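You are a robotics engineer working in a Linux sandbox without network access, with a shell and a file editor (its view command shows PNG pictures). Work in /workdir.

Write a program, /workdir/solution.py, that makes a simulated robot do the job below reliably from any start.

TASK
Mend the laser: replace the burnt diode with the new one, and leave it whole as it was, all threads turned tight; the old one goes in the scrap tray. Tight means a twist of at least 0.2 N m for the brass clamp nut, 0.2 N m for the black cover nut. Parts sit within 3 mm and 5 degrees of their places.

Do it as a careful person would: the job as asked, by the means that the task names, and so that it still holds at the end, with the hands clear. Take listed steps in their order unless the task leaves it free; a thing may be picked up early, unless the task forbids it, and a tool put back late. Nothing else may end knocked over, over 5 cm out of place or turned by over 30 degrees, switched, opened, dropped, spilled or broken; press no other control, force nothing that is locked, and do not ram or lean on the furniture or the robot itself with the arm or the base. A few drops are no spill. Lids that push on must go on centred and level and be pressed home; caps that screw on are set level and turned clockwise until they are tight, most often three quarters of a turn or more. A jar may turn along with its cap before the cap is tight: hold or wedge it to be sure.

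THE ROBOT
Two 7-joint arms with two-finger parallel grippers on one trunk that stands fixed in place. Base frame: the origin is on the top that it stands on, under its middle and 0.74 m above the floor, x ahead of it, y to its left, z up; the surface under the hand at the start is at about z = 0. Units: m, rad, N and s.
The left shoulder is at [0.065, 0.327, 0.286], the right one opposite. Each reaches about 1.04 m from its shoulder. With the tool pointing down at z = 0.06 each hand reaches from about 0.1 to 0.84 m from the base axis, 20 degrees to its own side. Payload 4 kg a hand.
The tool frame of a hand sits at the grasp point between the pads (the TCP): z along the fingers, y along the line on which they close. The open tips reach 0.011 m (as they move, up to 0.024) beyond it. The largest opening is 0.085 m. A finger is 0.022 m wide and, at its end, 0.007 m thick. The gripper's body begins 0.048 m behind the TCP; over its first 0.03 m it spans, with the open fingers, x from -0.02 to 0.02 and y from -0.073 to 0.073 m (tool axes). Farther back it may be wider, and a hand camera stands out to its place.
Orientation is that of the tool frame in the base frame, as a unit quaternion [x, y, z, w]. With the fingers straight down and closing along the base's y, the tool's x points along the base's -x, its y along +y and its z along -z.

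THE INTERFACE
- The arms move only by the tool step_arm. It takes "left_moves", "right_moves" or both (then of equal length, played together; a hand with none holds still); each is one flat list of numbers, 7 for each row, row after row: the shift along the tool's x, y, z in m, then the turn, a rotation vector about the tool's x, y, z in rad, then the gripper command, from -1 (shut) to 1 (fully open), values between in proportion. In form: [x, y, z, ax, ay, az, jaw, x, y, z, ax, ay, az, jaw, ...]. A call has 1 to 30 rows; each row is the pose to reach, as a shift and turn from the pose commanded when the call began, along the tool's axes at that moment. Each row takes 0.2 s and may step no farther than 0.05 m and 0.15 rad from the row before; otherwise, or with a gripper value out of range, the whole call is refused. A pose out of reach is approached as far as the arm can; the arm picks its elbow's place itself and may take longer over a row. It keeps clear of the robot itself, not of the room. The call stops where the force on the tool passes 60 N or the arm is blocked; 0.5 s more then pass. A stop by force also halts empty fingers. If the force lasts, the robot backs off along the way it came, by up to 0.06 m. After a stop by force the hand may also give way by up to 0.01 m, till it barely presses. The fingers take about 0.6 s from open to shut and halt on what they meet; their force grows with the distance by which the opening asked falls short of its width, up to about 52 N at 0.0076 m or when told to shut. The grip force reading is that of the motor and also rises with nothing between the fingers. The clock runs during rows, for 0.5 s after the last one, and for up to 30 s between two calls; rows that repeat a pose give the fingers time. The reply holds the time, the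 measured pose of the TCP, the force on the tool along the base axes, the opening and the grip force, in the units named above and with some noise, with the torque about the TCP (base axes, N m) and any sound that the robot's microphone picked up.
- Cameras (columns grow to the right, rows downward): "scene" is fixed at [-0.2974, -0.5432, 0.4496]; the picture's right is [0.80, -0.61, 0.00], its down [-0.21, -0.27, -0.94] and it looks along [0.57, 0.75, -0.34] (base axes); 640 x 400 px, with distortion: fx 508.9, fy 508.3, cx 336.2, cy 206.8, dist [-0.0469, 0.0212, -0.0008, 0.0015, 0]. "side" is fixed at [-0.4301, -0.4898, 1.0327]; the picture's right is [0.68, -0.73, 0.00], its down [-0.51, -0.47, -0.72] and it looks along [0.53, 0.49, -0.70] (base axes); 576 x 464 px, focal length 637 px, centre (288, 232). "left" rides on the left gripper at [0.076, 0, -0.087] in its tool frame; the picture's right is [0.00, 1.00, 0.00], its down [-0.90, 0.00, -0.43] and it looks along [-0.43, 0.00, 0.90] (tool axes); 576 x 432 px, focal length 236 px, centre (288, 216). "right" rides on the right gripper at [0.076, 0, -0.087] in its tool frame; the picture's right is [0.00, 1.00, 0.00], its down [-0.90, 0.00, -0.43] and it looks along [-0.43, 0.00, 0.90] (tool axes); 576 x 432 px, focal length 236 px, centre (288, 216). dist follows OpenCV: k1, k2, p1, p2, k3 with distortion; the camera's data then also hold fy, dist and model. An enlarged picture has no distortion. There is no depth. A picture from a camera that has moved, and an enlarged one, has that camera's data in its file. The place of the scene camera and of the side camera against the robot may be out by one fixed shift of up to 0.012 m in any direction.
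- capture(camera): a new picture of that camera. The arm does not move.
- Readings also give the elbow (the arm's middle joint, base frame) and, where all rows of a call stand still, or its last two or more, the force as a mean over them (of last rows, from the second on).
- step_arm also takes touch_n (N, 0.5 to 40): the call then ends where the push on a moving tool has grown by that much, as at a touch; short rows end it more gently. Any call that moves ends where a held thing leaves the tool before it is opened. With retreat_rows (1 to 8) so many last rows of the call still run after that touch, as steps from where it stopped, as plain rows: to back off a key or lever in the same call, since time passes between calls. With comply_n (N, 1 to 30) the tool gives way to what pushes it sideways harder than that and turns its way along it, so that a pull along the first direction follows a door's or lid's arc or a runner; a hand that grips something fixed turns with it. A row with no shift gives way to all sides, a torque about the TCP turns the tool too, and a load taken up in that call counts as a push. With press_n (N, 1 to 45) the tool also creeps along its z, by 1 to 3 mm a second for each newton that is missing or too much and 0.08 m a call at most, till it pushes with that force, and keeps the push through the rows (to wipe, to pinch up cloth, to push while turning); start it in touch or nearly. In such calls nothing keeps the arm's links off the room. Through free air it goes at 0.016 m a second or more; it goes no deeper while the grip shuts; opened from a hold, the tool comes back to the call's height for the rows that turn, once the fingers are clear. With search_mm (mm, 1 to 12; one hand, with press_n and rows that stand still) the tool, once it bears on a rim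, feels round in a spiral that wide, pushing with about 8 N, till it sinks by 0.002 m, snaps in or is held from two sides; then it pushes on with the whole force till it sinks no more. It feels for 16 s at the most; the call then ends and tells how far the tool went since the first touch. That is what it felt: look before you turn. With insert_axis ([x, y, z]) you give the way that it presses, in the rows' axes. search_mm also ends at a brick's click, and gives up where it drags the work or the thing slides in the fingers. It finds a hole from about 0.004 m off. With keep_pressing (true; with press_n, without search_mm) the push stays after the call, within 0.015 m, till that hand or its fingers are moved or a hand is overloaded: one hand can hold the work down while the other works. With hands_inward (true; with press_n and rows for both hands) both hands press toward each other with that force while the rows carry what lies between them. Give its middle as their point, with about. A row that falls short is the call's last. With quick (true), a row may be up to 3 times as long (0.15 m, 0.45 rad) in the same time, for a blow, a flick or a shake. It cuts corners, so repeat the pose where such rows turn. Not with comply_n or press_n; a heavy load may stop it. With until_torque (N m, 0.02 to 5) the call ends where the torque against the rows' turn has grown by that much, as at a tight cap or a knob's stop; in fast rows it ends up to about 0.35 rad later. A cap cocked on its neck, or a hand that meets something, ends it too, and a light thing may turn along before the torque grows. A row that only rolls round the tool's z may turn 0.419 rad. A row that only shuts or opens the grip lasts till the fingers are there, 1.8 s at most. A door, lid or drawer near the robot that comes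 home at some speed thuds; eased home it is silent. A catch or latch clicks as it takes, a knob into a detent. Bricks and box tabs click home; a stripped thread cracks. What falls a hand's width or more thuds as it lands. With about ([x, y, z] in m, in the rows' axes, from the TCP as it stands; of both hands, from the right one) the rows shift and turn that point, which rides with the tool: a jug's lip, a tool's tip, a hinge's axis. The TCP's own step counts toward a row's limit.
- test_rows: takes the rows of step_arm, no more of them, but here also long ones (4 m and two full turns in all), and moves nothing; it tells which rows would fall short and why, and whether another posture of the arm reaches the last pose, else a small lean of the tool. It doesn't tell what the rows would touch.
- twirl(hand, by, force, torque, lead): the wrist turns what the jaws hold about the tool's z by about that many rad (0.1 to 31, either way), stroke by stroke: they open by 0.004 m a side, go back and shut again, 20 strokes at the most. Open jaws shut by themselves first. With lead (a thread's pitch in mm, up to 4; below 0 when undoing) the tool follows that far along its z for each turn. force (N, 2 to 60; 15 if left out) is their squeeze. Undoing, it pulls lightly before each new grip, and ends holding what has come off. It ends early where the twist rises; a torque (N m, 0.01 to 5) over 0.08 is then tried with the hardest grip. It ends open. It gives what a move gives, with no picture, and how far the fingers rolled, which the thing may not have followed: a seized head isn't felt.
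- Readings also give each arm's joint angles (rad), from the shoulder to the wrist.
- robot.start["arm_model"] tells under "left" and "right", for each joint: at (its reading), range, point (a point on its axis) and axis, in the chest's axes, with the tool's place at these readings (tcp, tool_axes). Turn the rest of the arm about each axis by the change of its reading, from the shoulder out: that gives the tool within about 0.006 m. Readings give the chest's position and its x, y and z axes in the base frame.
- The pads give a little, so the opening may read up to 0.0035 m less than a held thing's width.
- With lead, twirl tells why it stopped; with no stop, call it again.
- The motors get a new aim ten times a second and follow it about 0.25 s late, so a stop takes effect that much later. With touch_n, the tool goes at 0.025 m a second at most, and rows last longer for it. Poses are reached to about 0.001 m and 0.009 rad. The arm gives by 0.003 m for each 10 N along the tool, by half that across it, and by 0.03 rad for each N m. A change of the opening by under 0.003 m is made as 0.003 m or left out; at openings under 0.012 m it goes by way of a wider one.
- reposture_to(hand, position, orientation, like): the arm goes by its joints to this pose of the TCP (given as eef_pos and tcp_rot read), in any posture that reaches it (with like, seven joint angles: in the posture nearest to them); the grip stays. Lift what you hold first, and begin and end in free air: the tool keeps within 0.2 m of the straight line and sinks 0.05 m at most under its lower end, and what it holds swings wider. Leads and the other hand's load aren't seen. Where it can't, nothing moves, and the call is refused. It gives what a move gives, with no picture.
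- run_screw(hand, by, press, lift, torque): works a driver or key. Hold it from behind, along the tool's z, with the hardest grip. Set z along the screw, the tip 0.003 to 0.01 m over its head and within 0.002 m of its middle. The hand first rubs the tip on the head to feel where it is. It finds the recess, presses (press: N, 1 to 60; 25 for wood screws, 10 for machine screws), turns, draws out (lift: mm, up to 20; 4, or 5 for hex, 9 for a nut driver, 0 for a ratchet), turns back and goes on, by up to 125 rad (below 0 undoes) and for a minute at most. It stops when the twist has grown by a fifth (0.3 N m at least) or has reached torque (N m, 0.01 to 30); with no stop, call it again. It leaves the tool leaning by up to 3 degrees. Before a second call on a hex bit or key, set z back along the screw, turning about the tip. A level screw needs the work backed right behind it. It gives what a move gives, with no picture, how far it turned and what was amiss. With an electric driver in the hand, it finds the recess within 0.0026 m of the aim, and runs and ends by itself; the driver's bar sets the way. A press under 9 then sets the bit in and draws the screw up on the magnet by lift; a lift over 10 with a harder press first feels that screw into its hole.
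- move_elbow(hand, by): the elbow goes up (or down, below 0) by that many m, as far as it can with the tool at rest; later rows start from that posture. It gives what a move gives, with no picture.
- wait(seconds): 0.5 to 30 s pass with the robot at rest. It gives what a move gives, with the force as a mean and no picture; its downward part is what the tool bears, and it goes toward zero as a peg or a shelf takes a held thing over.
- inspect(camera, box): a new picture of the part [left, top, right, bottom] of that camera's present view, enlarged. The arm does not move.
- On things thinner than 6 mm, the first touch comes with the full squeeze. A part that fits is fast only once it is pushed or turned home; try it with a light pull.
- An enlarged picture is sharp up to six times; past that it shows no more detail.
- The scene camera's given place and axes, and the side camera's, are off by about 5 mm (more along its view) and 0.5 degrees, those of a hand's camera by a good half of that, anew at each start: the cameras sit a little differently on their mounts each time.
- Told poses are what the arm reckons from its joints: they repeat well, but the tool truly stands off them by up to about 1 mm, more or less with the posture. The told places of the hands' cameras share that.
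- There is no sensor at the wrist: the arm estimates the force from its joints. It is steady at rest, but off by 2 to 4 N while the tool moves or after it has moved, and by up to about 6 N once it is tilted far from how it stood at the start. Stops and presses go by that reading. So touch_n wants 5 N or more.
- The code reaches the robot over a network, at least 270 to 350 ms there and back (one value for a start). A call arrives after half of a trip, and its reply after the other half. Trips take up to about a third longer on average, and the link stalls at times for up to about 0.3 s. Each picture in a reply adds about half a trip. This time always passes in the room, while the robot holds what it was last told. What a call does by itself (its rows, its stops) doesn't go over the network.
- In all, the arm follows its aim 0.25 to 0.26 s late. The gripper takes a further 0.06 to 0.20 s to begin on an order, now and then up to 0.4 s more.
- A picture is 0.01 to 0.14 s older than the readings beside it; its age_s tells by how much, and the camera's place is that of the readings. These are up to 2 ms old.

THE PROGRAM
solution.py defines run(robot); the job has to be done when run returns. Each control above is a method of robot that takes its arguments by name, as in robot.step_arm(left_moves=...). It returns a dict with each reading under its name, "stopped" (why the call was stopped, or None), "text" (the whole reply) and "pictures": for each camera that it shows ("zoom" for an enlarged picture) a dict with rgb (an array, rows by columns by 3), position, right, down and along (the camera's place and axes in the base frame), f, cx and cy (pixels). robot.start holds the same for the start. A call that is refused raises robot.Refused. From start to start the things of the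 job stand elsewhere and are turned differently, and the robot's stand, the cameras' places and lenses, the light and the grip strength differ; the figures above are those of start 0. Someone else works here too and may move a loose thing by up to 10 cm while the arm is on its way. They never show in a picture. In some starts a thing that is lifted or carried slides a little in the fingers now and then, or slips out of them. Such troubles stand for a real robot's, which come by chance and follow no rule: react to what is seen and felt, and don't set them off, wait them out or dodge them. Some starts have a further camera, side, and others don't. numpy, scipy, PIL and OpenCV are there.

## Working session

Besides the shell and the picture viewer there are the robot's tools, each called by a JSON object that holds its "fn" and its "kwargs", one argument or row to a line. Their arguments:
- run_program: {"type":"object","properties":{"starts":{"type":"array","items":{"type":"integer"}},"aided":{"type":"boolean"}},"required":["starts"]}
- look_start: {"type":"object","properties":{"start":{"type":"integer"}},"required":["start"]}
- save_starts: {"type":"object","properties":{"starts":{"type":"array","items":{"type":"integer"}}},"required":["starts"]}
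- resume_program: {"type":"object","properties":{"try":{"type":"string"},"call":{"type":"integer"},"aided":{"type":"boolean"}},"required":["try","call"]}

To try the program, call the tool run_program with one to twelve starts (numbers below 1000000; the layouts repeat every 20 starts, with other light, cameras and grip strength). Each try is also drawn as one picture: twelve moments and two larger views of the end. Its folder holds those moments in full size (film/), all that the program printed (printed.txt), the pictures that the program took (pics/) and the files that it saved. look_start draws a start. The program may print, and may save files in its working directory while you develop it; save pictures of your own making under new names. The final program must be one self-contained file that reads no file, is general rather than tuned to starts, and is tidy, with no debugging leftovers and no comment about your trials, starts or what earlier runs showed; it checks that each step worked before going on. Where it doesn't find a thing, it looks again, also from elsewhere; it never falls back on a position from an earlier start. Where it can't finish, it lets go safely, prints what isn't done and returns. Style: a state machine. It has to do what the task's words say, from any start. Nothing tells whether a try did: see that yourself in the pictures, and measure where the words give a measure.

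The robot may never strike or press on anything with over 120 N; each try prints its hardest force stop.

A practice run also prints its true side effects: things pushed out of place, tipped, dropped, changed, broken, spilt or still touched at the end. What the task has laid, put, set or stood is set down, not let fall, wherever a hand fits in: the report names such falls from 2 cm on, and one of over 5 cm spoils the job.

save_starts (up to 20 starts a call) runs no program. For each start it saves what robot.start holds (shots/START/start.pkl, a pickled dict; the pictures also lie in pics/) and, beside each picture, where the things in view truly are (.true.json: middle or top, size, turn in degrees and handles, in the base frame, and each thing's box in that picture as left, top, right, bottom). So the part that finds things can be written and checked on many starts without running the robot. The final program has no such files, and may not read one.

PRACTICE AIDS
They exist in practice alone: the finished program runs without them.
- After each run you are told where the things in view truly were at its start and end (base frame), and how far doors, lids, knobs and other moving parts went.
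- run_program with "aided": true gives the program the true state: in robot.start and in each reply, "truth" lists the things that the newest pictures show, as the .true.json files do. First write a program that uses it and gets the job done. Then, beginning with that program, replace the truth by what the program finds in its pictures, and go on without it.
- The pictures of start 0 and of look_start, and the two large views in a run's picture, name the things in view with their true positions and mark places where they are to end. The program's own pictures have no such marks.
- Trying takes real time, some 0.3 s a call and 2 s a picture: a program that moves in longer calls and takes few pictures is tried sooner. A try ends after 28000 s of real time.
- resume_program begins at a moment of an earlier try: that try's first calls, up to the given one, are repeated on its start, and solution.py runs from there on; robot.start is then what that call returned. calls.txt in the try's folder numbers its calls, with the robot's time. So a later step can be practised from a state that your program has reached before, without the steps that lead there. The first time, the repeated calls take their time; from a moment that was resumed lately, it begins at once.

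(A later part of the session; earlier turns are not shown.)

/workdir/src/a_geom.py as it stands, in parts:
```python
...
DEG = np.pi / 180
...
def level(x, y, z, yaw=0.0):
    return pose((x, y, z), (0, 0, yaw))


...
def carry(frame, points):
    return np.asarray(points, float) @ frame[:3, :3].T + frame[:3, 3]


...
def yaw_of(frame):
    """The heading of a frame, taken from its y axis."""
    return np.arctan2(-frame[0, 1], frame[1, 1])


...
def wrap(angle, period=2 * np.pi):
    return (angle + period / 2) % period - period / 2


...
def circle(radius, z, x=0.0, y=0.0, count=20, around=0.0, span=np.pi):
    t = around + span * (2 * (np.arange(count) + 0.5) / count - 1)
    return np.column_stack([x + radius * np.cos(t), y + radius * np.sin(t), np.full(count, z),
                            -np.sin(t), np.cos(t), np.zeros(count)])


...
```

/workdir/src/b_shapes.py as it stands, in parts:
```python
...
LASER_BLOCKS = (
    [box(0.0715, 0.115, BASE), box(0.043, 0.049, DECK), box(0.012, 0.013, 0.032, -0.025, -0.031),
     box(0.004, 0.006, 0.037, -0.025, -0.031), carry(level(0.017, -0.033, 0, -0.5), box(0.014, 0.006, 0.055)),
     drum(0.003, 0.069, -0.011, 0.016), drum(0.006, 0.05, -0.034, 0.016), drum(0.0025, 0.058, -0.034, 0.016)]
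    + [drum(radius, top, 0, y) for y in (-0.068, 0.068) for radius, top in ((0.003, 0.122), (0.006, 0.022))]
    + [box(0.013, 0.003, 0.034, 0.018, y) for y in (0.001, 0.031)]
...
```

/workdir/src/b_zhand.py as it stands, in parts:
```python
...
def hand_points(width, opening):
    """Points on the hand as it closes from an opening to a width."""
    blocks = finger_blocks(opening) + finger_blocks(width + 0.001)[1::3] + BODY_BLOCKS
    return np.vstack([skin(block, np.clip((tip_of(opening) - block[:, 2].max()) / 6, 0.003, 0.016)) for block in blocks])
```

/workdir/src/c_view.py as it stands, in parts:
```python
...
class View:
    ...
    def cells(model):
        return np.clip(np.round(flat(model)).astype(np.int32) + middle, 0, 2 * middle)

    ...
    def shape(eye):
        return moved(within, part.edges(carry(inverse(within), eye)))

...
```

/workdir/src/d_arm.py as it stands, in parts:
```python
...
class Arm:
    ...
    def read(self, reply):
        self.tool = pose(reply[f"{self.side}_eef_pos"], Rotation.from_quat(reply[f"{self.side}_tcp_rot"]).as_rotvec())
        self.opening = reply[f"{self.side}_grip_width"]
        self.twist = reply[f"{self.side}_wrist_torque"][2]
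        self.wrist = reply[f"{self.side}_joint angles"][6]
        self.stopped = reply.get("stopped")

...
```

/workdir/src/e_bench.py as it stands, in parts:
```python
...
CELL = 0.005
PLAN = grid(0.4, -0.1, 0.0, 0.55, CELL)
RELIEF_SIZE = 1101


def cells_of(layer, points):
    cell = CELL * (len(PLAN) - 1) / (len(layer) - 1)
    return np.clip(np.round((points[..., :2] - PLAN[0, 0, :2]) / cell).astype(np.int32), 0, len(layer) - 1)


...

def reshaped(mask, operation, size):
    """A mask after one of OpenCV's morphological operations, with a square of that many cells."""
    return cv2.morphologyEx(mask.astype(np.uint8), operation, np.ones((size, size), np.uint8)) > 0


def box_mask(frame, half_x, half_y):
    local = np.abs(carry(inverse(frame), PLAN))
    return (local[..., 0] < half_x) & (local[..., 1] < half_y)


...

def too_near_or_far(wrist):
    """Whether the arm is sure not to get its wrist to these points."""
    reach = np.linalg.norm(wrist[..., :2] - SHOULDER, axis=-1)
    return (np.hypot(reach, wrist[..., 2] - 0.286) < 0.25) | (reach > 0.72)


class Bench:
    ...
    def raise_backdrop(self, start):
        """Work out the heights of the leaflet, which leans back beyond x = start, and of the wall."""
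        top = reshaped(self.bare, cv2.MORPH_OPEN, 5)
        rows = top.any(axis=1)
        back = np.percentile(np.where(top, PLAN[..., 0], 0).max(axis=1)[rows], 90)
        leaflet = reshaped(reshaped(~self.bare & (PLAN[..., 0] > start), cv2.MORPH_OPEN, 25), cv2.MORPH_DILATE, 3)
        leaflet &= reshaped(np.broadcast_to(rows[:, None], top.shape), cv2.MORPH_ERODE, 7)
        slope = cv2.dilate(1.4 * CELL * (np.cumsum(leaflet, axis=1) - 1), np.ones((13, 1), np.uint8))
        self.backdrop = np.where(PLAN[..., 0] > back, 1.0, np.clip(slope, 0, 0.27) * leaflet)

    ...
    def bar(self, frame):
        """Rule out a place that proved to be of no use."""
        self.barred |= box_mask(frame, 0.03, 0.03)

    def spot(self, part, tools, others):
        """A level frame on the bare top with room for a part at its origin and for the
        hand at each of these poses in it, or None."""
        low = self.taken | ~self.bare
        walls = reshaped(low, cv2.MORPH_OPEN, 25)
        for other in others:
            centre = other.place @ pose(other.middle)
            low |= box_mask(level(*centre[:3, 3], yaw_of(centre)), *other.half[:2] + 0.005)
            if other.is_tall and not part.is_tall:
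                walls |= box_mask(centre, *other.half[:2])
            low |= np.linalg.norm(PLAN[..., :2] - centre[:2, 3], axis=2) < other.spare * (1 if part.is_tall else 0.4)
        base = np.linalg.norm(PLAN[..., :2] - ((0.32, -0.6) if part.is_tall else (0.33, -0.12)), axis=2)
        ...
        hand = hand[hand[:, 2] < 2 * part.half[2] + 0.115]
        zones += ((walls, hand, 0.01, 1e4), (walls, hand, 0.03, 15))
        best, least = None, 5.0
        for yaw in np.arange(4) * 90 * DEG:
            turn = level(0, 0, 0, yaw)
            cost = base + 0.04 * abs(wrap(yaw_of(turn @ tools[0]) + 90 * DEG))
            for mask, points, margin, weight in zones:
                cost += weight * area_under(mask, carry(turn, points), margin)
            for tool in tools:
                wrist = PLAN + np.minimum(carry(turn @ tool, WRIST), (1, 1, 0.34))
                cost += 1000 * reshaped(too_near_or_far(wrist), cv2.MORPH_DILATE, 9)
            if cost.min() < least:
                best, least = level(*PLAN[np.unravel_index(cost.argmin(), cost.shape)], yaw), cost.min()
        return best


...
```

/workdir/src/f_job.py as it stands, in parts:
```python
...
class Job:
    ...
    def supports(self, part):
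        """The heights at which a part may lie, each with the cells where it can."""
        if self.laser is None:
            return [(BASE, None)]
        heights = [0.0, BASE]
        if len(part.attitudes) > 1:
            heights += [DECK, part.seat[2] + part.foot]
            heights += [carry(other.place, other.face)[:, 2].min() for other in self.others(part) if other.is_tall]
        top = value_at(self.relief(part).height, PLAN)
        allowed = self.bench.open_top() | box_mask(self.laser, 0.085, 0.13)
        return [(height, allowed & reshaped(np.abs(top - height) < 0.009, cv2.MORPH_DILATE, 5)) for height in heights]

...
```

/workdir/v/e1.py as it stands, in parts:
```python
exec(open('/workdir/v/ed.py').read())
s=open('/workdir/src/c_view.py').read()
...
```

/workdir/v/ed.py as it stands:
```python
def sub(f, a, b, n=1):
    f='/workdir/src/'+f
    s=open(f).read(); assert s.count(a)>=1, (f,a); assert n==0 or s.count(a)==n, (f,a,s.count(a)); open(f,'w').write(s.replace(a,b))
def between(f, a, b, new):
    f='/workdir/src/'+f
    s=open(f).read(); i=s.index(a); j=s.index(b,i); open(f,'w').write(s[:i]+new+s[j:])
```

View /workdir/v/a.jpg

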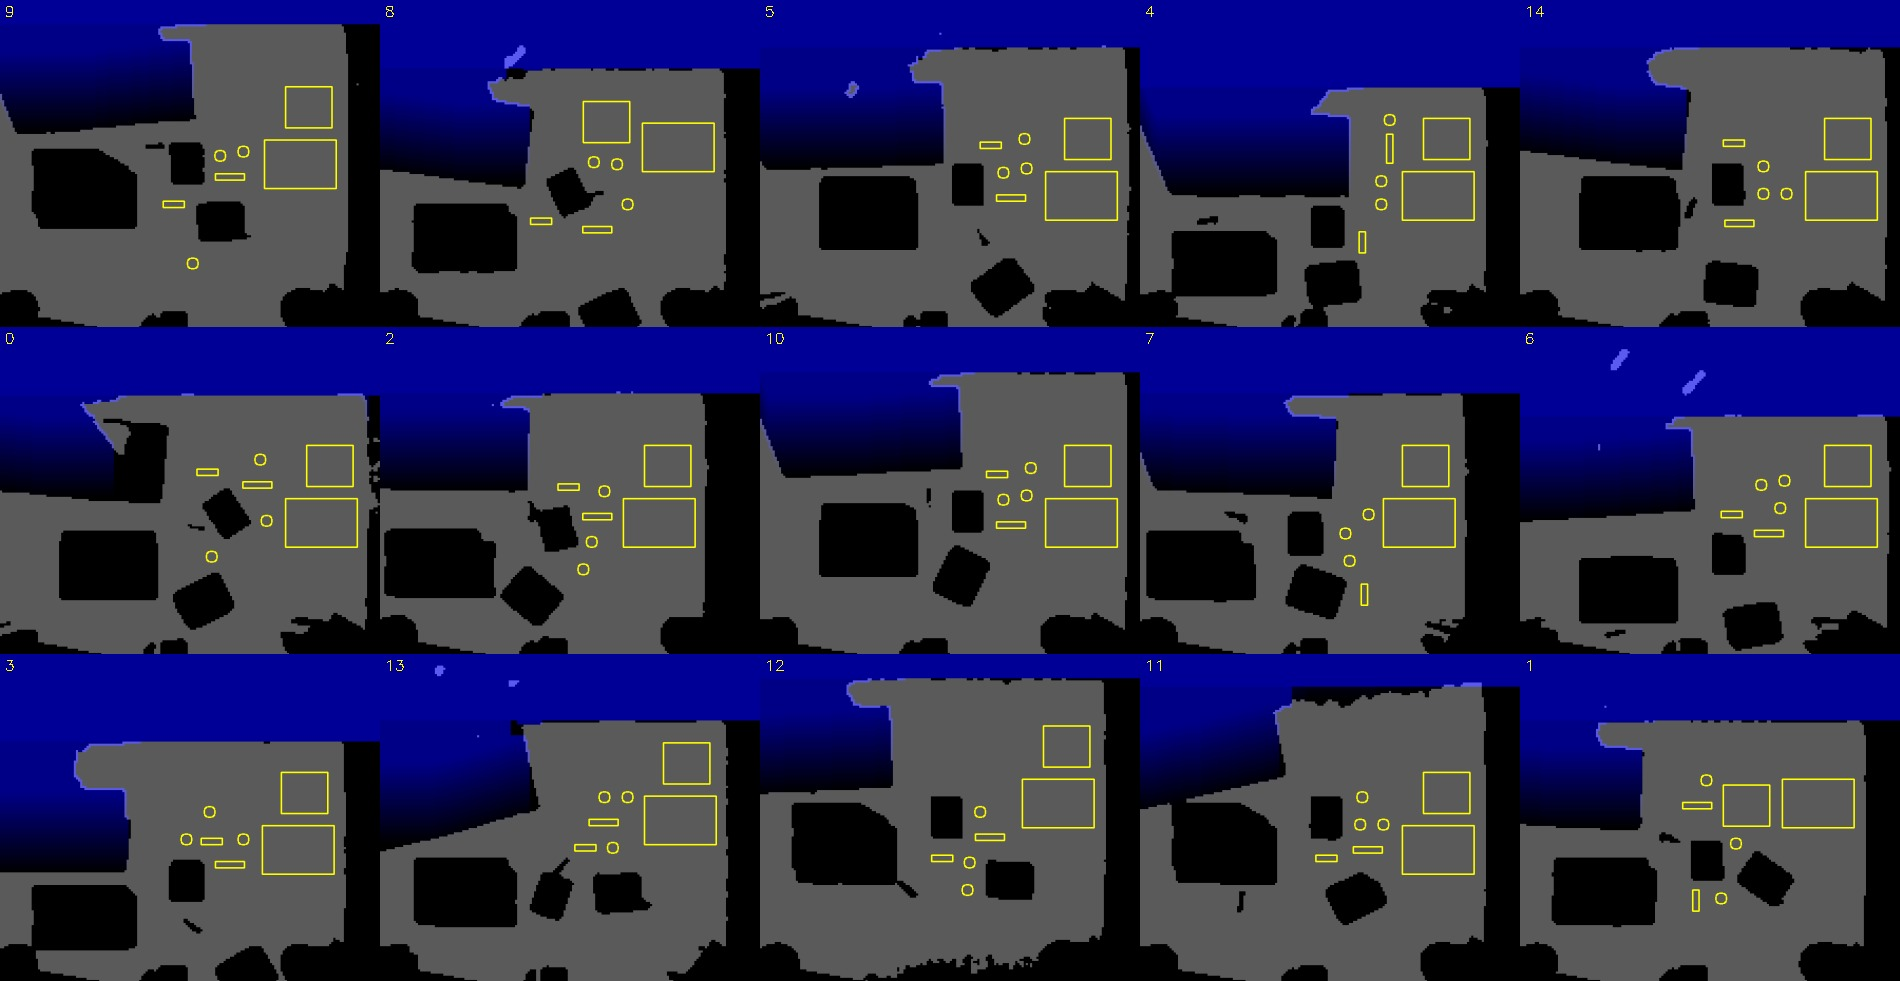

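```bash
cd /workdir; cat > /tmp/e.py <<'EOF'
exec(open('/workdir/v/ed.py').read())
f='e_bench.py'
between(f,"def reshaped(","def too_near_or_far",'''def reshaped(mask, operation, rows, columns=None):
    """A mask after one of OpenCV's morphological operations, with a box of that many cells."""
    return cv2.morphologyEx(mask.astype(np.uint8), operation, np.ones((rows, columns or rows), np.uint8)) > 0


def mask_of(points, margin):
    """The cells of the plan within a margin of what these points span."""
    rim = (points[:, None] + circle(margin, 0, count=12)[:, :3]).reshape(-1, 3)
    mask = np.zeros(PLAN.shape[:2], np.uint8)
    return cv2.fillConvexPoly(mask, cv2.convexHull(cells_of(mask, rim)), 1) > 0


def area_under(mask, points, margin):
    """For each cell of the plan, the area of the mask within a margin of these points, set there."""
    middle = len(PLAN) // 2
    reach = min(int((np.abs(points[:, :2]).max() + margin) / CELL) + 1, middle)
    window = slice(middle - reach, middle + reach + 1)
    stencil = mask_of(points + PLAN[middle, middle], margin)[window, window]
    return CELL ** 2 * np.round(cv2.filter2D(mask.astype(np.float32), -1, stencil.astype(np.float32)))


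''')
sub(f,'''        leaflet = reshaped(reshaped(~self.bare & (PLAN[..., 0] > start), cv2.MORPH_OPEN, 25), cv2.MORPH_DILATE, 3)
''','''        leaflet = reshaped(~self.bare & (PLAN[..., 0] > start), cv2.MORPH_CLOSE, 1, 21)
        leaflet = reshaped(reshaped(leaflet, cv2.MORPH_OPEN, 25), cv2.MORPH_DILATE, 3)
''')
sub(f,"self.barred |= box_mask(frame, 0.03, 0.03)","self.barred |= mask_of(frame[None, :3, 3], 0.03)")
between(f,"        low = self.taken | ~self.bare","            for tool in tools:\n                wrist",'''        heights = np.maximum(self.backdrop, LEVELS[1] * (self.taken | ~self.bare))
        for other in others:
            for block in other.blocks:
                block = carry(other.place, block)
                heights = np.maximum(heights, mask_of(block, 0.003) * (block[:, 2].max() if other.is_tall else LEVELS[1]))
            spare = mask_of(other.place[None, :3, 3], other.spare * (1 if part.is_tall else 0.4))
            heights = np.maximum(heights, LEVELS[1] * spare)
        base = np.linalg.norm(PLAN[..., :2] - ((0.32, -0.6) if part.is_tall else (0.33, -0.12)), axis=2)
        base += 1000 * ((PLAN[..., 0] < 0.15) | self.barred)
        hand = np.vstack([carry(tool, hand_points(part.width, part.opening)) for tool in tools])
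        best, least = None, 5.0
        for yaw in np.arange(4) * 90 * DEG:
            turn = level(0, 0, 0, yaw)
            cost = base + 0.04 * abs(wrap(yaw_of(turn @ tools[0]) + 90 * DEG))
            for floor, ceiling in zip(LEVELS, LEVELS[1:]):
                points = carry(turn, np.vstack([part.hull, hand[hand[:, 2] < ceiling + 0.005]]))
                cost += 1e5 * area_under(heights > floor, points, 0.01) + 40 * area_under(heights > floor, points, 0.024)
''')
sub(f,"RELIEF_SIZE = 1101\n","RELIEF_SIZE = 1101\nLEVELS = (0.0, 0.025, 0.07, 0.095, 0.15, 0.22, 0.4)     # heights by which things on it are sorted\n")
sub('f_job.py',"box_mask(self.laser, 0.085, 0.13)","mask_of(carry(self.laser, LASER_BLOCKS[0]), 0.015)")
EOF
python3 /tmp/e.py; grep -n box_mask src/*; python3 v/t13.py
```

```text
9 L0.31,0.17 nea(0.29,-0.06,-90,t0,r0) far(0.45,-0.20,-90,t0,r0) cov(0.40,-0.33,-90,t0,r0) shi(0.53,-0.36,-105,t0,r0) bra(0.45,-0.15,-90,t0,r0) bar(0.38,-0.17,-90,t0,r0) dio(0.31,0.00,-90,t0,r0)  35s
8 L0.21,0.17 nea(0.39,-0.20,-90,t0,r0) far(0.33,-0.26,-90,t0,r0) cov(0.45,-0.33,-90,t0,r0) shi(0.50,-0.15,-105,t0,r0) bra(0.31,-0.21,-90,t0,r0) bar(0.24,-0.13,-90,t0,r0) dio(0.26,0.00,-90,t0,r0)  28s
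5 L0.26,0.12 nea(0.40,-0.25,-90,t0,r0) far(0.28,-0.07,-0,t0,r0) cov(0.33,-0.38,-90,t0,r0) shi(0.46,-0.41,-105,t0,r0) bra(0.40,-0.20,-90,t0,r0) bar(0.33,-0.22,-90,t0,r0) dio(0.46,-0.15,-90,t0,r0)  30s
4 L0.16,0.17 nea(0.34,-0.21,-90,t0,r0) far(0.43,-0.22,-0,t0,r0) cov(0.33,-0.33,-90,t0,r0) shi(0.46,-0.36,-105,t0,r0) bra(0.26,0.01,-90,t0,r0) bar(0.28,-0.17,-90,t0,r0) dio(0.21,-0.16,-0,t0,r0)  28s
14 L0.26,0.12 nea(0.33,-0.25,-90,t0,r0) far(0.46,-0.15,-90,t0,r0) cov(0.33,-0.38,-90,t0,r0) shi(0.46,-0.41,-105,t0,r0) bra(0.33,-0.20,-90,t0,r0) bar(0.25,-0.12,-90,t0,r0) dio(0.42,-0.19,-90,t0,r0)  28s
0 L0.21,0.12 nea(0.33,-0.25,-90,t0,r0) far(0.43,-0.11,-0,t0,r0) cov(0.33,-0.38,-90,t0,r0) shi(0.46,-0.41,-105,t0,r0) bra(0.31,-0.03,-90,t0,r0) bar(0.24,-0.06,-90,t0,r0) dio(0.38,-0.06,-90,t0,r0)  29s
2 L0.21,0.22 nea(0.30,-0.15,-90,t0,r0) far(0.23,-0.12,-90,t0,r0) cov(0.33,-0.28,-90,t0,r0) shi(0.46,-0.31,-105,t0,r0) bra(0.30,-0.12,-90,t0,r0) bar(0.37,-0.12,-90,t0,r0) dio(0.44,-0.09,-90,t0,r0)  28s
10 L0.26,0.12 nea(0.38,-0.22,-0,t0,r0) far(0.38,-0.26,-90,t0,r0) cov(0.33,-0.38,-90,t0,r0) shi(0.46,-0.41,-105,t0,r0) bra(0.29,-0.04,-90,t0,r0) bar(0.31,-0.22,-90,t0,r0) dio(0.44,-0.17,-90,t0,r0)  28s
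7 L0.21,0.22 nea(0.39,-0.15,-90,t0,r0) far(0.27,-0.15,-90,t0,r0) cov(0.33,-0.28,-90,t0,r0) shi(0.46,-0.31,-105,t0,r0) bra(0.26,-0.10,-90,t0,r0) bar(0.33,-0.12,-90,t0,r0) dio(0.31,0.08,-90,t0,r0)  31s
6 L0.16,0.12 nea(0.29,-0.04,-90,t0,r0) far(0.44,-0.17,-90,t0,r0) cov(0.33,-0.38,-90,t0,r0) shi(0.46,-0.41,-105,t0,r0) bra(0.37,-0.21,-90,t0,r0) bar(0.30,-0.21,-90,t0,r0) dio(0.36,-0.12,-90,t0,r0)  31s
3 L0.16,0.17 nea(0.44,-0.11,-90,t0,r0) far(0.42,-0.06,-90,t0,r0) cov(0.33,-0.33,-90,t0,r0) shi(0.46,-0.35,-105,t0,r0) bra(0.43,-0.17,-90,t0,r0) bar(0.32,-0.16,-90,t0,r0) dio(0.36,-0.09,-90,t0,r0)  32s
13 L0.21,0.17 nea(0.39,-0.18,-90,t0,r0) far(0.45,-0.12,-90,t0,r0) cov(0.39,-0.33,-90,t0,r0) shi(0.53,-0.36,-105,t0,r0) bra(0.38,-0.04,-90,t0,r0) bar(0.33,-0.18,-90,t0,r0) dio(0.34,-0.11,-90,t0,r0)  31s
12 L0.31,0.17 nea(0.43,-0.15,-90,t0,r0) far(0.23,-0.11,-90,t0,r0) cov(0.44,-0.33,-90,t0,r0) shi(0.57,-0.35,-105,t0,r0) bra(0.30,-0.12,-90,t0,r0) bar(0.36,-0.16,-90,t0,r0) dio(0.30,-0.05,-90,t0,r0)  35s
11 L0.31,0.17 nea(0.40,-0.15,-90,t0,r0) far(0.39,-0.20,-90,t0,r0) cov(0.33,-0.33,-90,t0,r0) shi(0.46,-0.35,-105,t0,r0) bra(0.30,-0.08,-90,t0,r0) bar(0.33,-0.15,-90,t0,r0) dio(0.30,-0.01,-90,t0,r0)  35s
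1 L0.21,0.17 nea(0.20,-0.10,-90,t0,r0) far(0.20,-0.06,-90,t0,r0) cov(0.44,-0.33,-90,t0,r0) shi(0.43,-0.15,-105,t0,r0) bra(0.41,-0.05,-90,t0,r0) bar(0.23,0.00,-90,t0,r0) dio(0.30,0.02,-90,t0,r0)  29s
```

View /workdir/v/a.jpg

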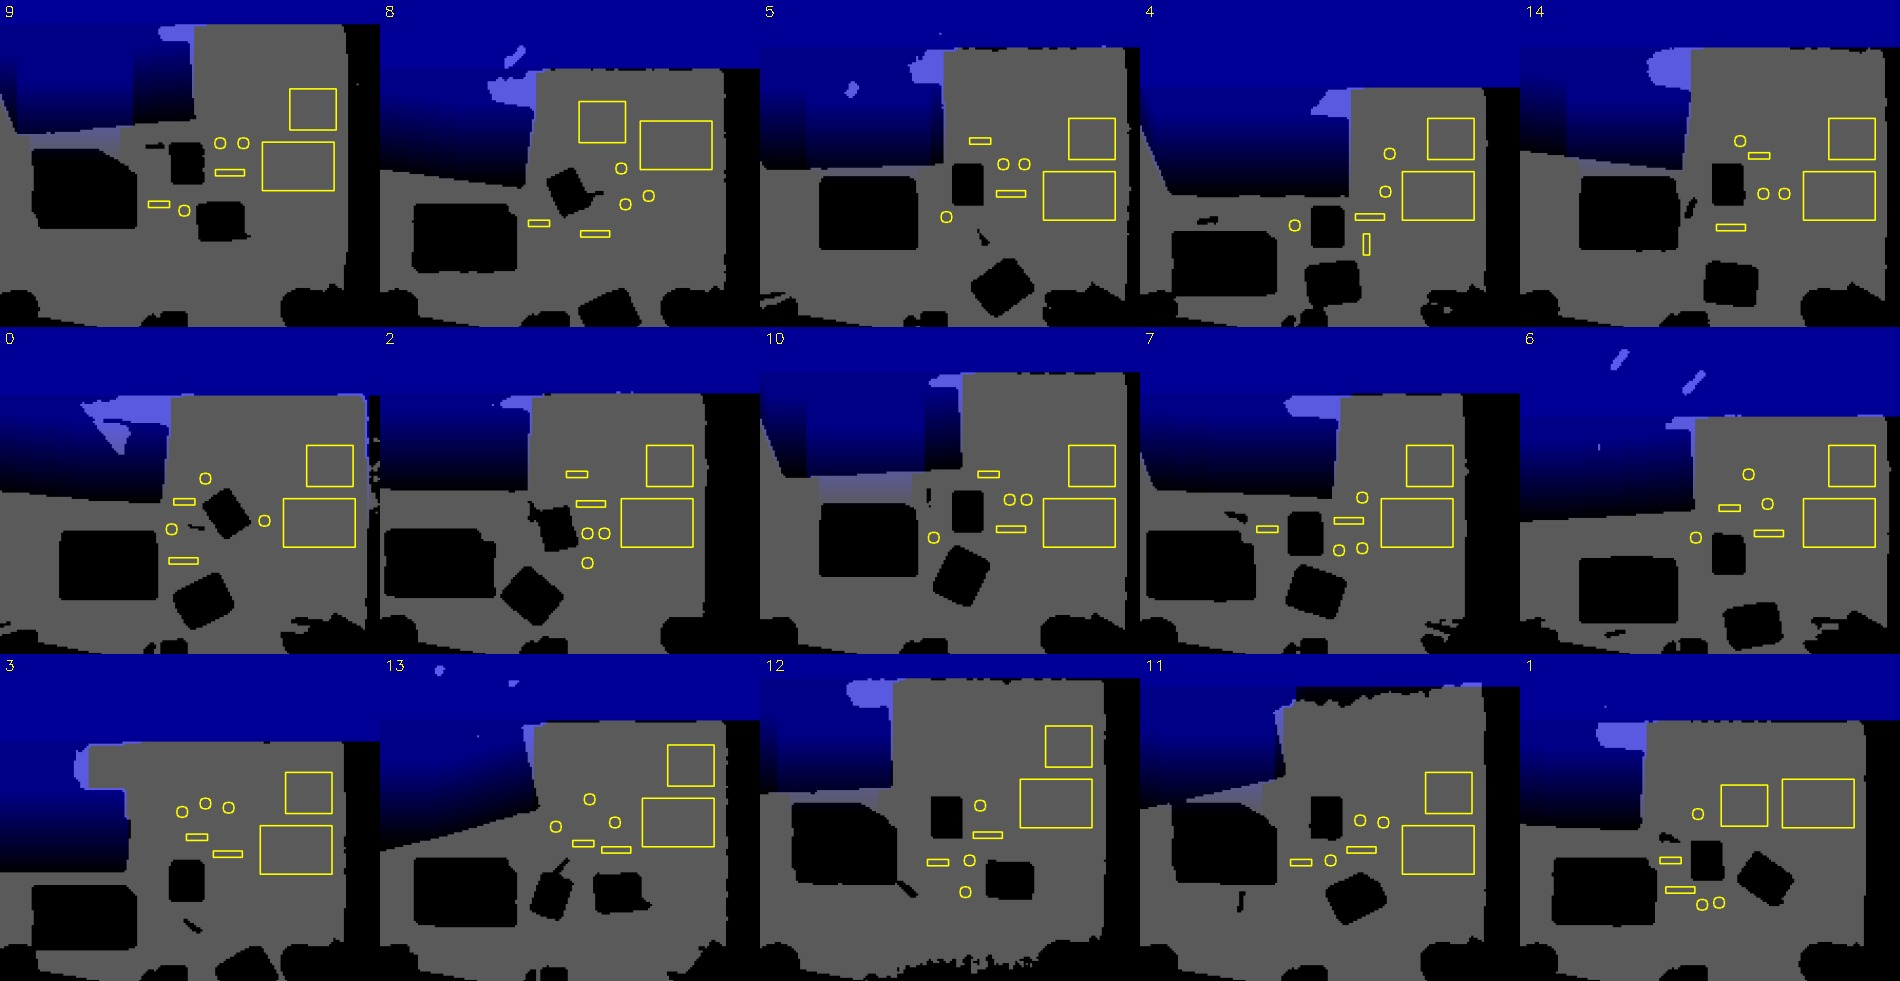

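```bash
cd /workdir; cat > /tmp/e.py <<'EOF'
exec(open('/workdir/v/ed.py').read())
f='e_bench.py'
sub(f,'''        leaflet = reshaped(~self.bare & (PLAN[..., 0] > start), cv2.MORPH_CLOSE, 1, 21)
''','''        leaflet = ~self.bare & (PLAN[..., 0] > start)
        leaflet |= reshaped(leaflet & (PLAN[..., 0] > start + 0.1), cv2.MORPH_CLOSE, 1, 21)
''')
sub(f,'''    rim = (points[:, None] + circle(margin, 0, count=12)[:, :3]).reshape(-1, 3)
''','''    rim = (cv2.convexHull(points[:, :2].astype(np.float32)) + circle(margin, 0, count=12)[:, :2]).reshape(-1, 2)
''')
sub(f,"+ 40 * area_under","+ 80 * area_under")
EOF
python3 /tmp/e.py; python3 v/t13.py | cut -c1-220
```

```text
9 L0.31,0.17 nea(0.45,-0.20,-90,t0,r0) far(0.21,-0.05,-90,t0,r0) cov(0.40,-0.33,-90,t0,r0) shi(0.54,-0.36,-105,t0,r0) bra(0.45,-0.15,-90,t0,r0) bar(0.38,-0.17,-90,t0,r0) dio(0.29,-0.03,-90,t0,r0)  24s
8 L0.21,0.17 nea(0.39,-0.20,-90,t0,r0) far(0.33,-0.27,-90,t0,r0) cov(0.45,-0.33,-90,t0,r0) shi(0.50,-0.15,-105,t0,r0) bra(0.31,-0.21,-90,t0,r0) bar(0.24,-0.13,-90,t0,r0) dio(0.26,0.00,-90,t0,r0)  24s
5 L0.26,0.12 nea(0.39,-0.25,-90,t0,r0) far(0.28,-0.07,-0,t0,r0) cov(0.33,-0.38,-90,t0,r0) shi(0.46,-0.41,-105,t0,r0) bra(0.40,-0.20,-90,t0,r0) bar(0.33,-0.22,-90,t0,r0) dio(0.46,-0.15,-90,t0,r0)  25s
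4 L0.16,0.17 nea(0.33,-0.20,-90,t0,r0) far(0.43,-0.22,-0,t0,r0) cov(0.33,-0.33,-90,t0,r0) shi(0.46,-0.36,-105,t0,r0) bra(0.26,0.01,-90,t0,r0) bar(0.27,-0.16,-90,t0,r0) dio(0.20,-0.17,-0,t0,r0)  27s
14 L0.26,0.12 nea(0.33,-0.25,-90,t0,r0) far(0.40,-0.20,-90,t0,r0) cov(0.33,-0.38,-90,t0,r0) shi(0.46,-0.41,-105,t0,r0) bra(0.32,-0.20,-90,t0,r0) bar(0.25,-0.12,-90,t0,r0) dio(0.46,-0.15,-90,t0,r0)  25s
0 L0.21,0.12 nea(0.33,-0.25,-90,t0,r0) far(0.40,-0.24,-90,t0,r0) cov(0.33,-0.38,-90,t0,r0) shi(0.46,-0.41,-105,t0,r0) bra(0.31,-0.03,-90,t0,r0) bar(0.24,-0.06,-90,t0,r0) dio(0.39,-0.07,-90,t0,r0)  25s
2 L0.21,0.22 nea(0.31,-0.13,-90,t0,r0) far(0.45,-0.18,-90,t0,r0) cov(0.33,-0.28,-90,t0,r0) shi(0.46,-0.31,-105,t0,r0) bra(0.23,-0.12,-90,t0,r0) bar(0.38,-0.12,-90,t0,r0) dio(0.45,-0.09,-90,t0,r0)  28s
10 L0.26,0.12 nea(0.40,-0.25,-90,t0,r0) far(0.28,-0.17,-0,t0,r0) cov(0.33,-0.38,-90,t0,r0) shi(0.46,-0.41,-105,t0,r0) bra(0.41,-0.20,-90,t0,r0) bar(0.34,-0.22,-90,t0,r0) dio(0.48,-0.17,-90,t0,r0)  32s
7 L0.21,0.22 nea(0.39,-0.15,-90,t0,r0) far(0.27,-0.15,-90,t0,r0) cov(0.33,-0.28,-90,t0,r0) shi(0.46,-0.31,-105,t0,r0) bra(0.26,-0.10,-90,t0,r0) bar(0.33,-0.12,-90,t0,r0) dio(0.32,0.08,-90,t0,r0)  32s
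6 L0.16,0.12 nea(0.38,-0.23,-90,t0,r0) far(0.29,-0.04,-90,t0,r0) cov(0.33,-0.38,-90,t0,r0) shi(0.46,-0.41,-105,t0,r0) bra(0.44,-0.17,-90,t0,r0) bar(0.30,-0.21,-90,t0,r0) dio(0.36,-0.12,-90,t0,r0)  31s
3 L0.16,0.17 nea(0.37,-0.17,-90,t0,r0) far(0.44,-0.07,-90,t0,r0) cov(0.33,-0.33,-90,t0,r0) shi(0.46,-0.35,-105,t0,r0) bra(0.43,-0.12,-90,t0,r0) bar(0.30,-0.16,-90,t0,r0) dio(0.36,-0.10,-90,t0,r0)  34s
13 L0.21,0.17 nea(0.39,-0.18,-90,t0,r0) far(0.46,-0.12,-90,t0,r0) cov(0.39,-0.33,-90,t0,r0) shi(0.53,-0.36,-105,t0,r0) bra(0.38,-0.04,-90,t0,r0) bar(0.32,-0.14,-90,t0,r0) dio(0.38,-0.11,-90,t0,r0)  31s
12 L0.31,0.17 nea(0.43,-0.15,-90,t0,r0) far(0.22,-0.11,-90,t0,r0) cov(0.44,-0.33,-90,t0,r0) shi(0.57,-0.35,-105,t0,r0) bra(0.29,-0.12,-90,t0,r0) bar(0.36,-0.16,-90,t0,r0) dio(0.29,-0.04,-90,t0,r0)  31s
11 L0.31,0.17 nea(0.40,-0.15,-90,t0,r0) far(0.40,-0.20,-90,t0,r0) cov(0.33,-0.33,-90,t0,r0) shi(0.46,-0.35,-105,t0,r0) bra(0.30,-0.08,-90,t0,r0) bar(0.33,-0.16,-90,t0,r0) dio(0.30,-0.01,-90,t0,r0)  36s
1 L0.21,0.17 nea(0.34,-0.14,-90,t0,r0) far(0.49,-0.05,-90,t0,r0) cov(0.44,-0.33,-90,t0,r0) shi(0.45,-0.15,-105,t0,r0) bra(0.41,-0.04,-90,t0,r0) bar(0.22,0.00,-90,t0,r0) dio(0.20,-0.10,-0,t0,r0)  33s
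```

View /workdir/v/a.jpg

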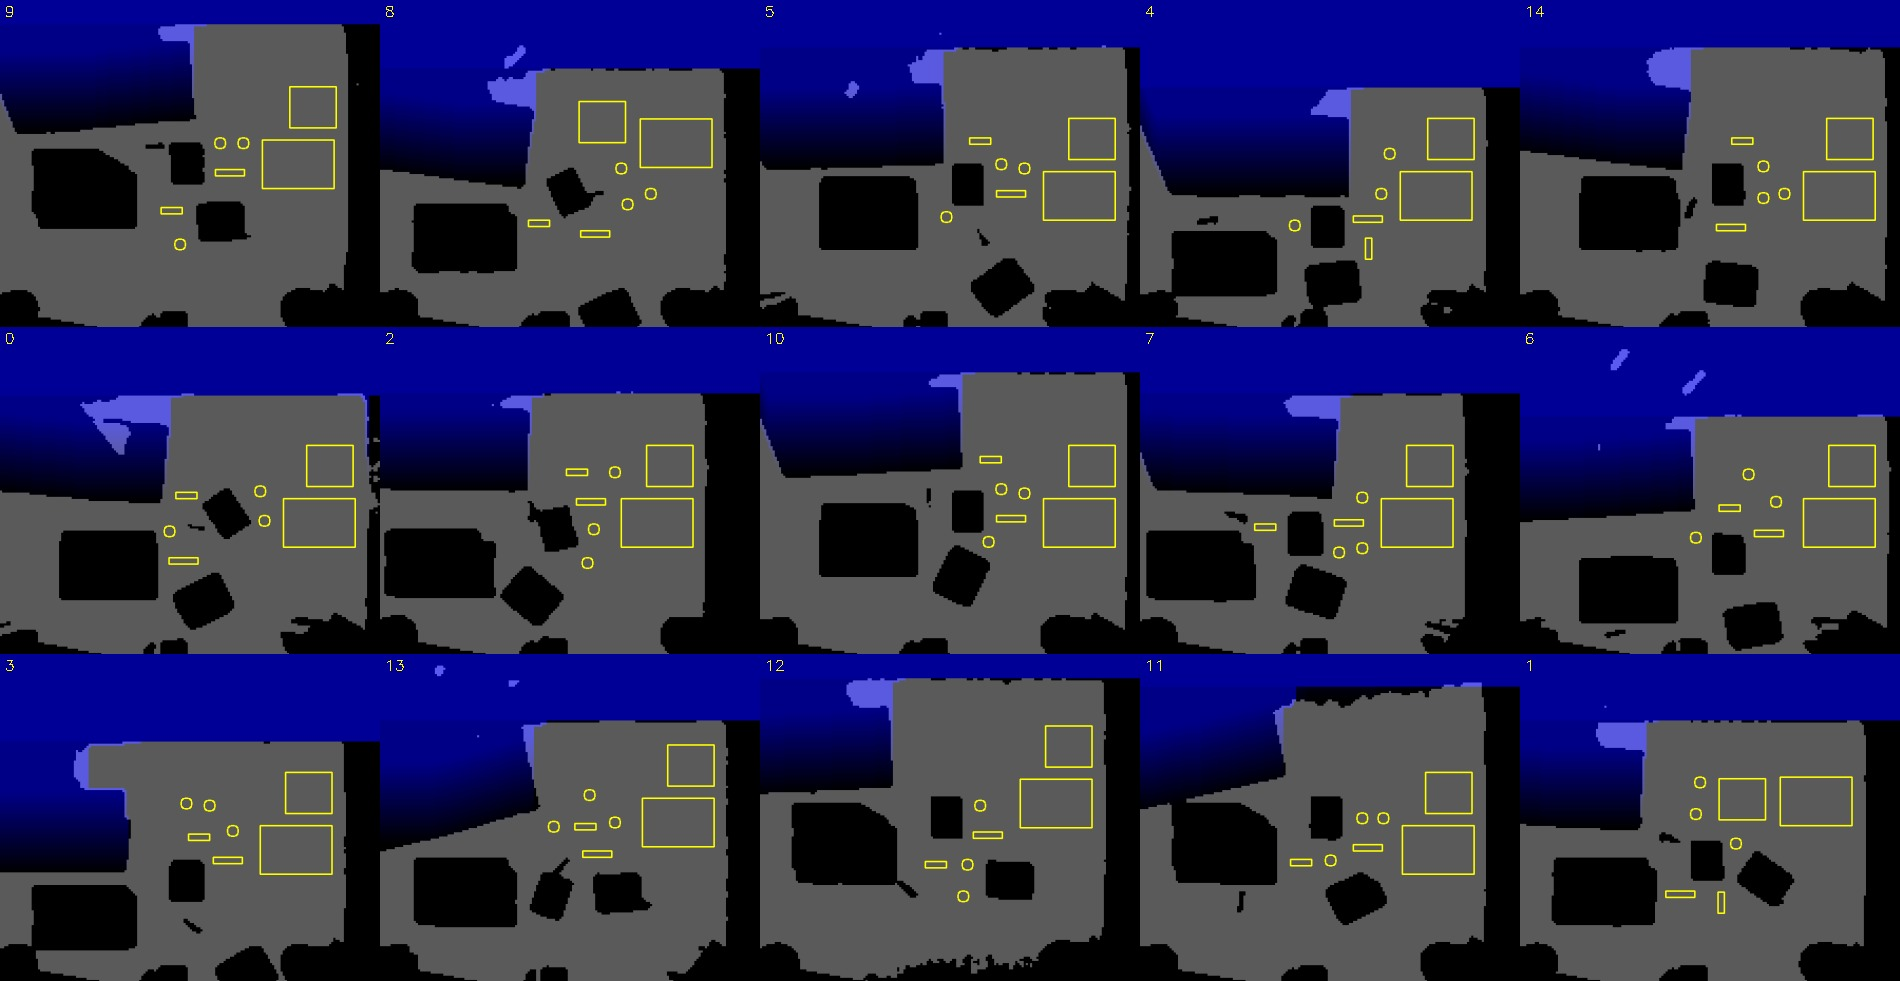

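```bash
cd /workdir; for r in 027_start0 027_start5 027_start8 027_start9 027_start14; do echo $r $(grep -h "TURN_TIGHT" runs/$r/log.txt | awk '{print $4}'); done; n=$(grep -n "PRINT lift" runs/027_start5/log.txt | head -1 | cut -d: -f1); sed -n "$((n-6)),$((n+16))p" runs/027_start5/log.txt | cut -c1-190;  n=$(grep -n "PRINT lift" runs/027_start9/log.txt | head -1 | cut -d: -f1); sed -n "$((n-4)),$((n+14))p" runs/027_start9/log.txt | cut -c1-190
```

```text
027_start0 0.302 0.245 0.353 0.382
027_start5 0.407 0.393 0.407
027_start8 0.372 0.410 0.247 0.313
027_start9 0.214 0.380 0.271 0.282
027_start14 0.533 0.362 0.401
[336 630]   standing (248.6,136.0,50.0|y-0.1 t0.0) moved [ 0.0359 -0.0036 -0.0379] [0.89]
[337 630]   grip (238.6,136.0,76.0|y-0.1 t180.0) lean -0 w 0.0157 o 0.0230 mountable True put 0.00 0.0s
[341 634]   see#32 clamp bar (248.3,136.1,50.2|y-0.1 t0.0) off(-0.5,-0.0,0.2|y-0.1 t0.0) [0.93] truth [0.252, 0.136, 0.055] -90.0 0
[341 634]   standing (248.5,136.1,50.0|y-0.0 t0.0) moved [ 0.1341 -0.0012 -0.2229] [0.93]
[345 640] LIFT clamp bar at (238.3,136.5,76.1|y-0.1 t179.9) w 0.016
[346 643]     stop stopped in row 8 (right hand): the force on the tool changed by as muc [0.2388, 0.1362, 0.0887] [-0.5, -1.4, 0.9] [-0.02, -0.06, 0.09]
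[346 643] PRINT lift: the clamp bar is not in the fingers
[348 646]     stop stopped in row 3 (right hand): the force on the tool changed by as muc [0.2385, 0.1362, 0.0885] [-1.1, -0.7, -0.4] [-0.05, -0.16, 0.06]
[350 649] FIND clamp bar at (239.1,135.9,165.9|y-0.1 t179.6) w 0.0232
[354 654]   locate#[34] clamp bar (247.1,131.8,38.3|y-1.3 t4.2) up [-0.05 -0.05  1.  ] mid [250.4 131.9  42.6] max 0.77 2.9s truth [0.252, 0.136, 0.055] -91.0 0
[360 666]   locate#[35, 36] clamp bar (249.2,136.2,49.9|y-0.6 t2.3) up [0.   0.04 1.  ] mid [252.2 136.   54.4] max 0.92 7.3s truth [0.252, 0.136, 0.055] -91.0 0
[360 666] GRASP clamp bar at (250.4,131.6,159.0|y-10.2 t179.9) w 0.0232
[360 666]   standing (249.1,135.9,50.0|y-0.8 t0.0) moved [-0.0475 -0.2404  0.0833] [0.92]
[361 666]   grip (239.1,136.1,76.0|y-0.8 t180.0) lean -0 w 0.0157 o 0.0230 mountable True put 0.00 0.0s
[365 679]   see#37 clamp bar (248.6,136.1,50.6|y-0.8 t0.1) off(0.2,-0.1,0.6|y-0.8 t0.1) [0.95] truth [0.252, 0.136, 0.055] -91.0 0
[365 679]   standing (249.0,136.1,50.0|y-0.8 t0.0) moved [ 0.3467 -0.0035 -0.647 ] [0.94]
[369 686] LIFT clamp bar at (239.2,136.1,76.1|y-0.8 t179.6) w 0.016
[370 688] PARK clamp bar at (239.4,136.7,116.7|y-0.9 t179.6) w 0.016
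[374 695]   held#38 clamp bar change(-0.0,0.2,0.8|y0.2 t0.0) vs nominal(-0.3,0.2,0.5|y0.2 t0.0) [0.93] w 0.016
[381 704]   sink 0.6 lateral [0.1606 0.5902] [0.2, 0.2, 0.3]
[383 707]   set_down (330.0,-215.0,0.0|y-90.0 t0.0) True sure True tool (329.8,-205.1,61.1|y-90.3 t179.7) place (330.1,-214.5,0.6|y-90.1 t0.0) q [0.061, 0.51, -0.478, 2.311, 0.564, 0.426, 0.
[383 707] CHECK clamp bar at (329.8,-205.1,61.1|y-90.3 t179.7) w 0.0228
[384 707]   see#39 clamp bar (330.0,-215.2,-0.5|y-90.3 t0.0)  [0.95] truth [0.33, -0.218, 0.005] 180.0 0
[490 899]   see#51 brass clamp nut (420.1,-145.5,-0.4|y-89.8 t0.5)  [0.97] truth [0.42, -0.145, 0.008] -45.0 0
[490 899]   standing (420.0,-145.4,0.0|y-89.8 t0.0) moved [-0.0378  0.11    0.4238] [0.97]
[496 907] LIFT brass clamp nut at (419.9,-144.9,28.4|y-89.8 t179.6) w 0.0252
[497 909]     stop stopped in row 5 (right hand): the held thing left the tool; the comma [0.4203, -0.1453, 0.049] [0.3, -0.9, -0.7] [0.16, 0.03, -0.05]
[497 909] PRINT lift: the brass clamp nut is not in the fingers
[499 914] FIND brass clamp nut at (419.9,-145.4,165.1|y-89.8 t179.6) w 0.0
[503 916]   locate#[53] brass clamp nut (423.9,-150.7,-6.4|y0.1 t13.3) up [-0.01 -0.23  0.97] mid [ 424.  -149.     0.9] max 0.97 1.6s truth [0.424, -0.145, 0.008] -43.0 0
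[509 927]   locate#[54, 55] brass clamp nut (423.8,-145.1,0.5|y-179.0 t1.5) up [ 0.01 -0.02  1.  ] mid [ 423.9 -145.3    8. ] max 0.94 4.7s truth [0.424, -0.145, 0.008] -43.0 0
[509 927] GRASP brass clamp nut at (423.9,-149.3,160.3|y-10.2 t179.6) w 0.0
[509 927]   standing (424.2,-145.5,0.0|y-179.0 t0.0) moved [ 0.3322 -0.3775 -0.5363] [0.94]
[510 927]   grip (424.2,-145.5,28.5|y-135.0 t180.0) lean -0 w 0.0256 o 0.0350 mountable True put 0.00 0.1s
[514 944]   see#56 brass clamp nut (423.8,-145.6,-0.7|y-179.0 t0.3)  [0.94] truth [0.424, -0.145, 0.008] -43.0 0
[514 944]   standing (424.0,-145.4,0.0|y-179.0 t0.0) moved [0.2115 0.2089 0.7118] [0.94]
[519 952] LIFT brass clamp nut at (424.5,-145.6,27.9|y-135.2 t179.7) w 0.026
[520 954] FIT brass clamp nut at (424.0,-146.0,68.8|y-135.2 t179.7) w 0.026
[522 960]   held#57 brass clamp nut change(-0.1,-0.1,0.0|y-0.0 t0.0) vs nominal(-0.1,-0.1,0.6|y-0.0 t0.0) [1.0] w 0.026
[525 965]   held#58 brass clamp nut change(-0.0,0.0,0.0|y-0.0 t0.0) vs nominal(-0.1,-0.1,0.6|y-0.0 t1.0) [1.0] w 0.026
[535 977]   sink -0.0 lateral [ 0.1986 -0.2312] [-0.3, 0.2, 1.2]
[535 977] TIGHTEN brass clamp nut at (299.4,186.3,93.0|y-100.4 t178.9) w 0.026
```

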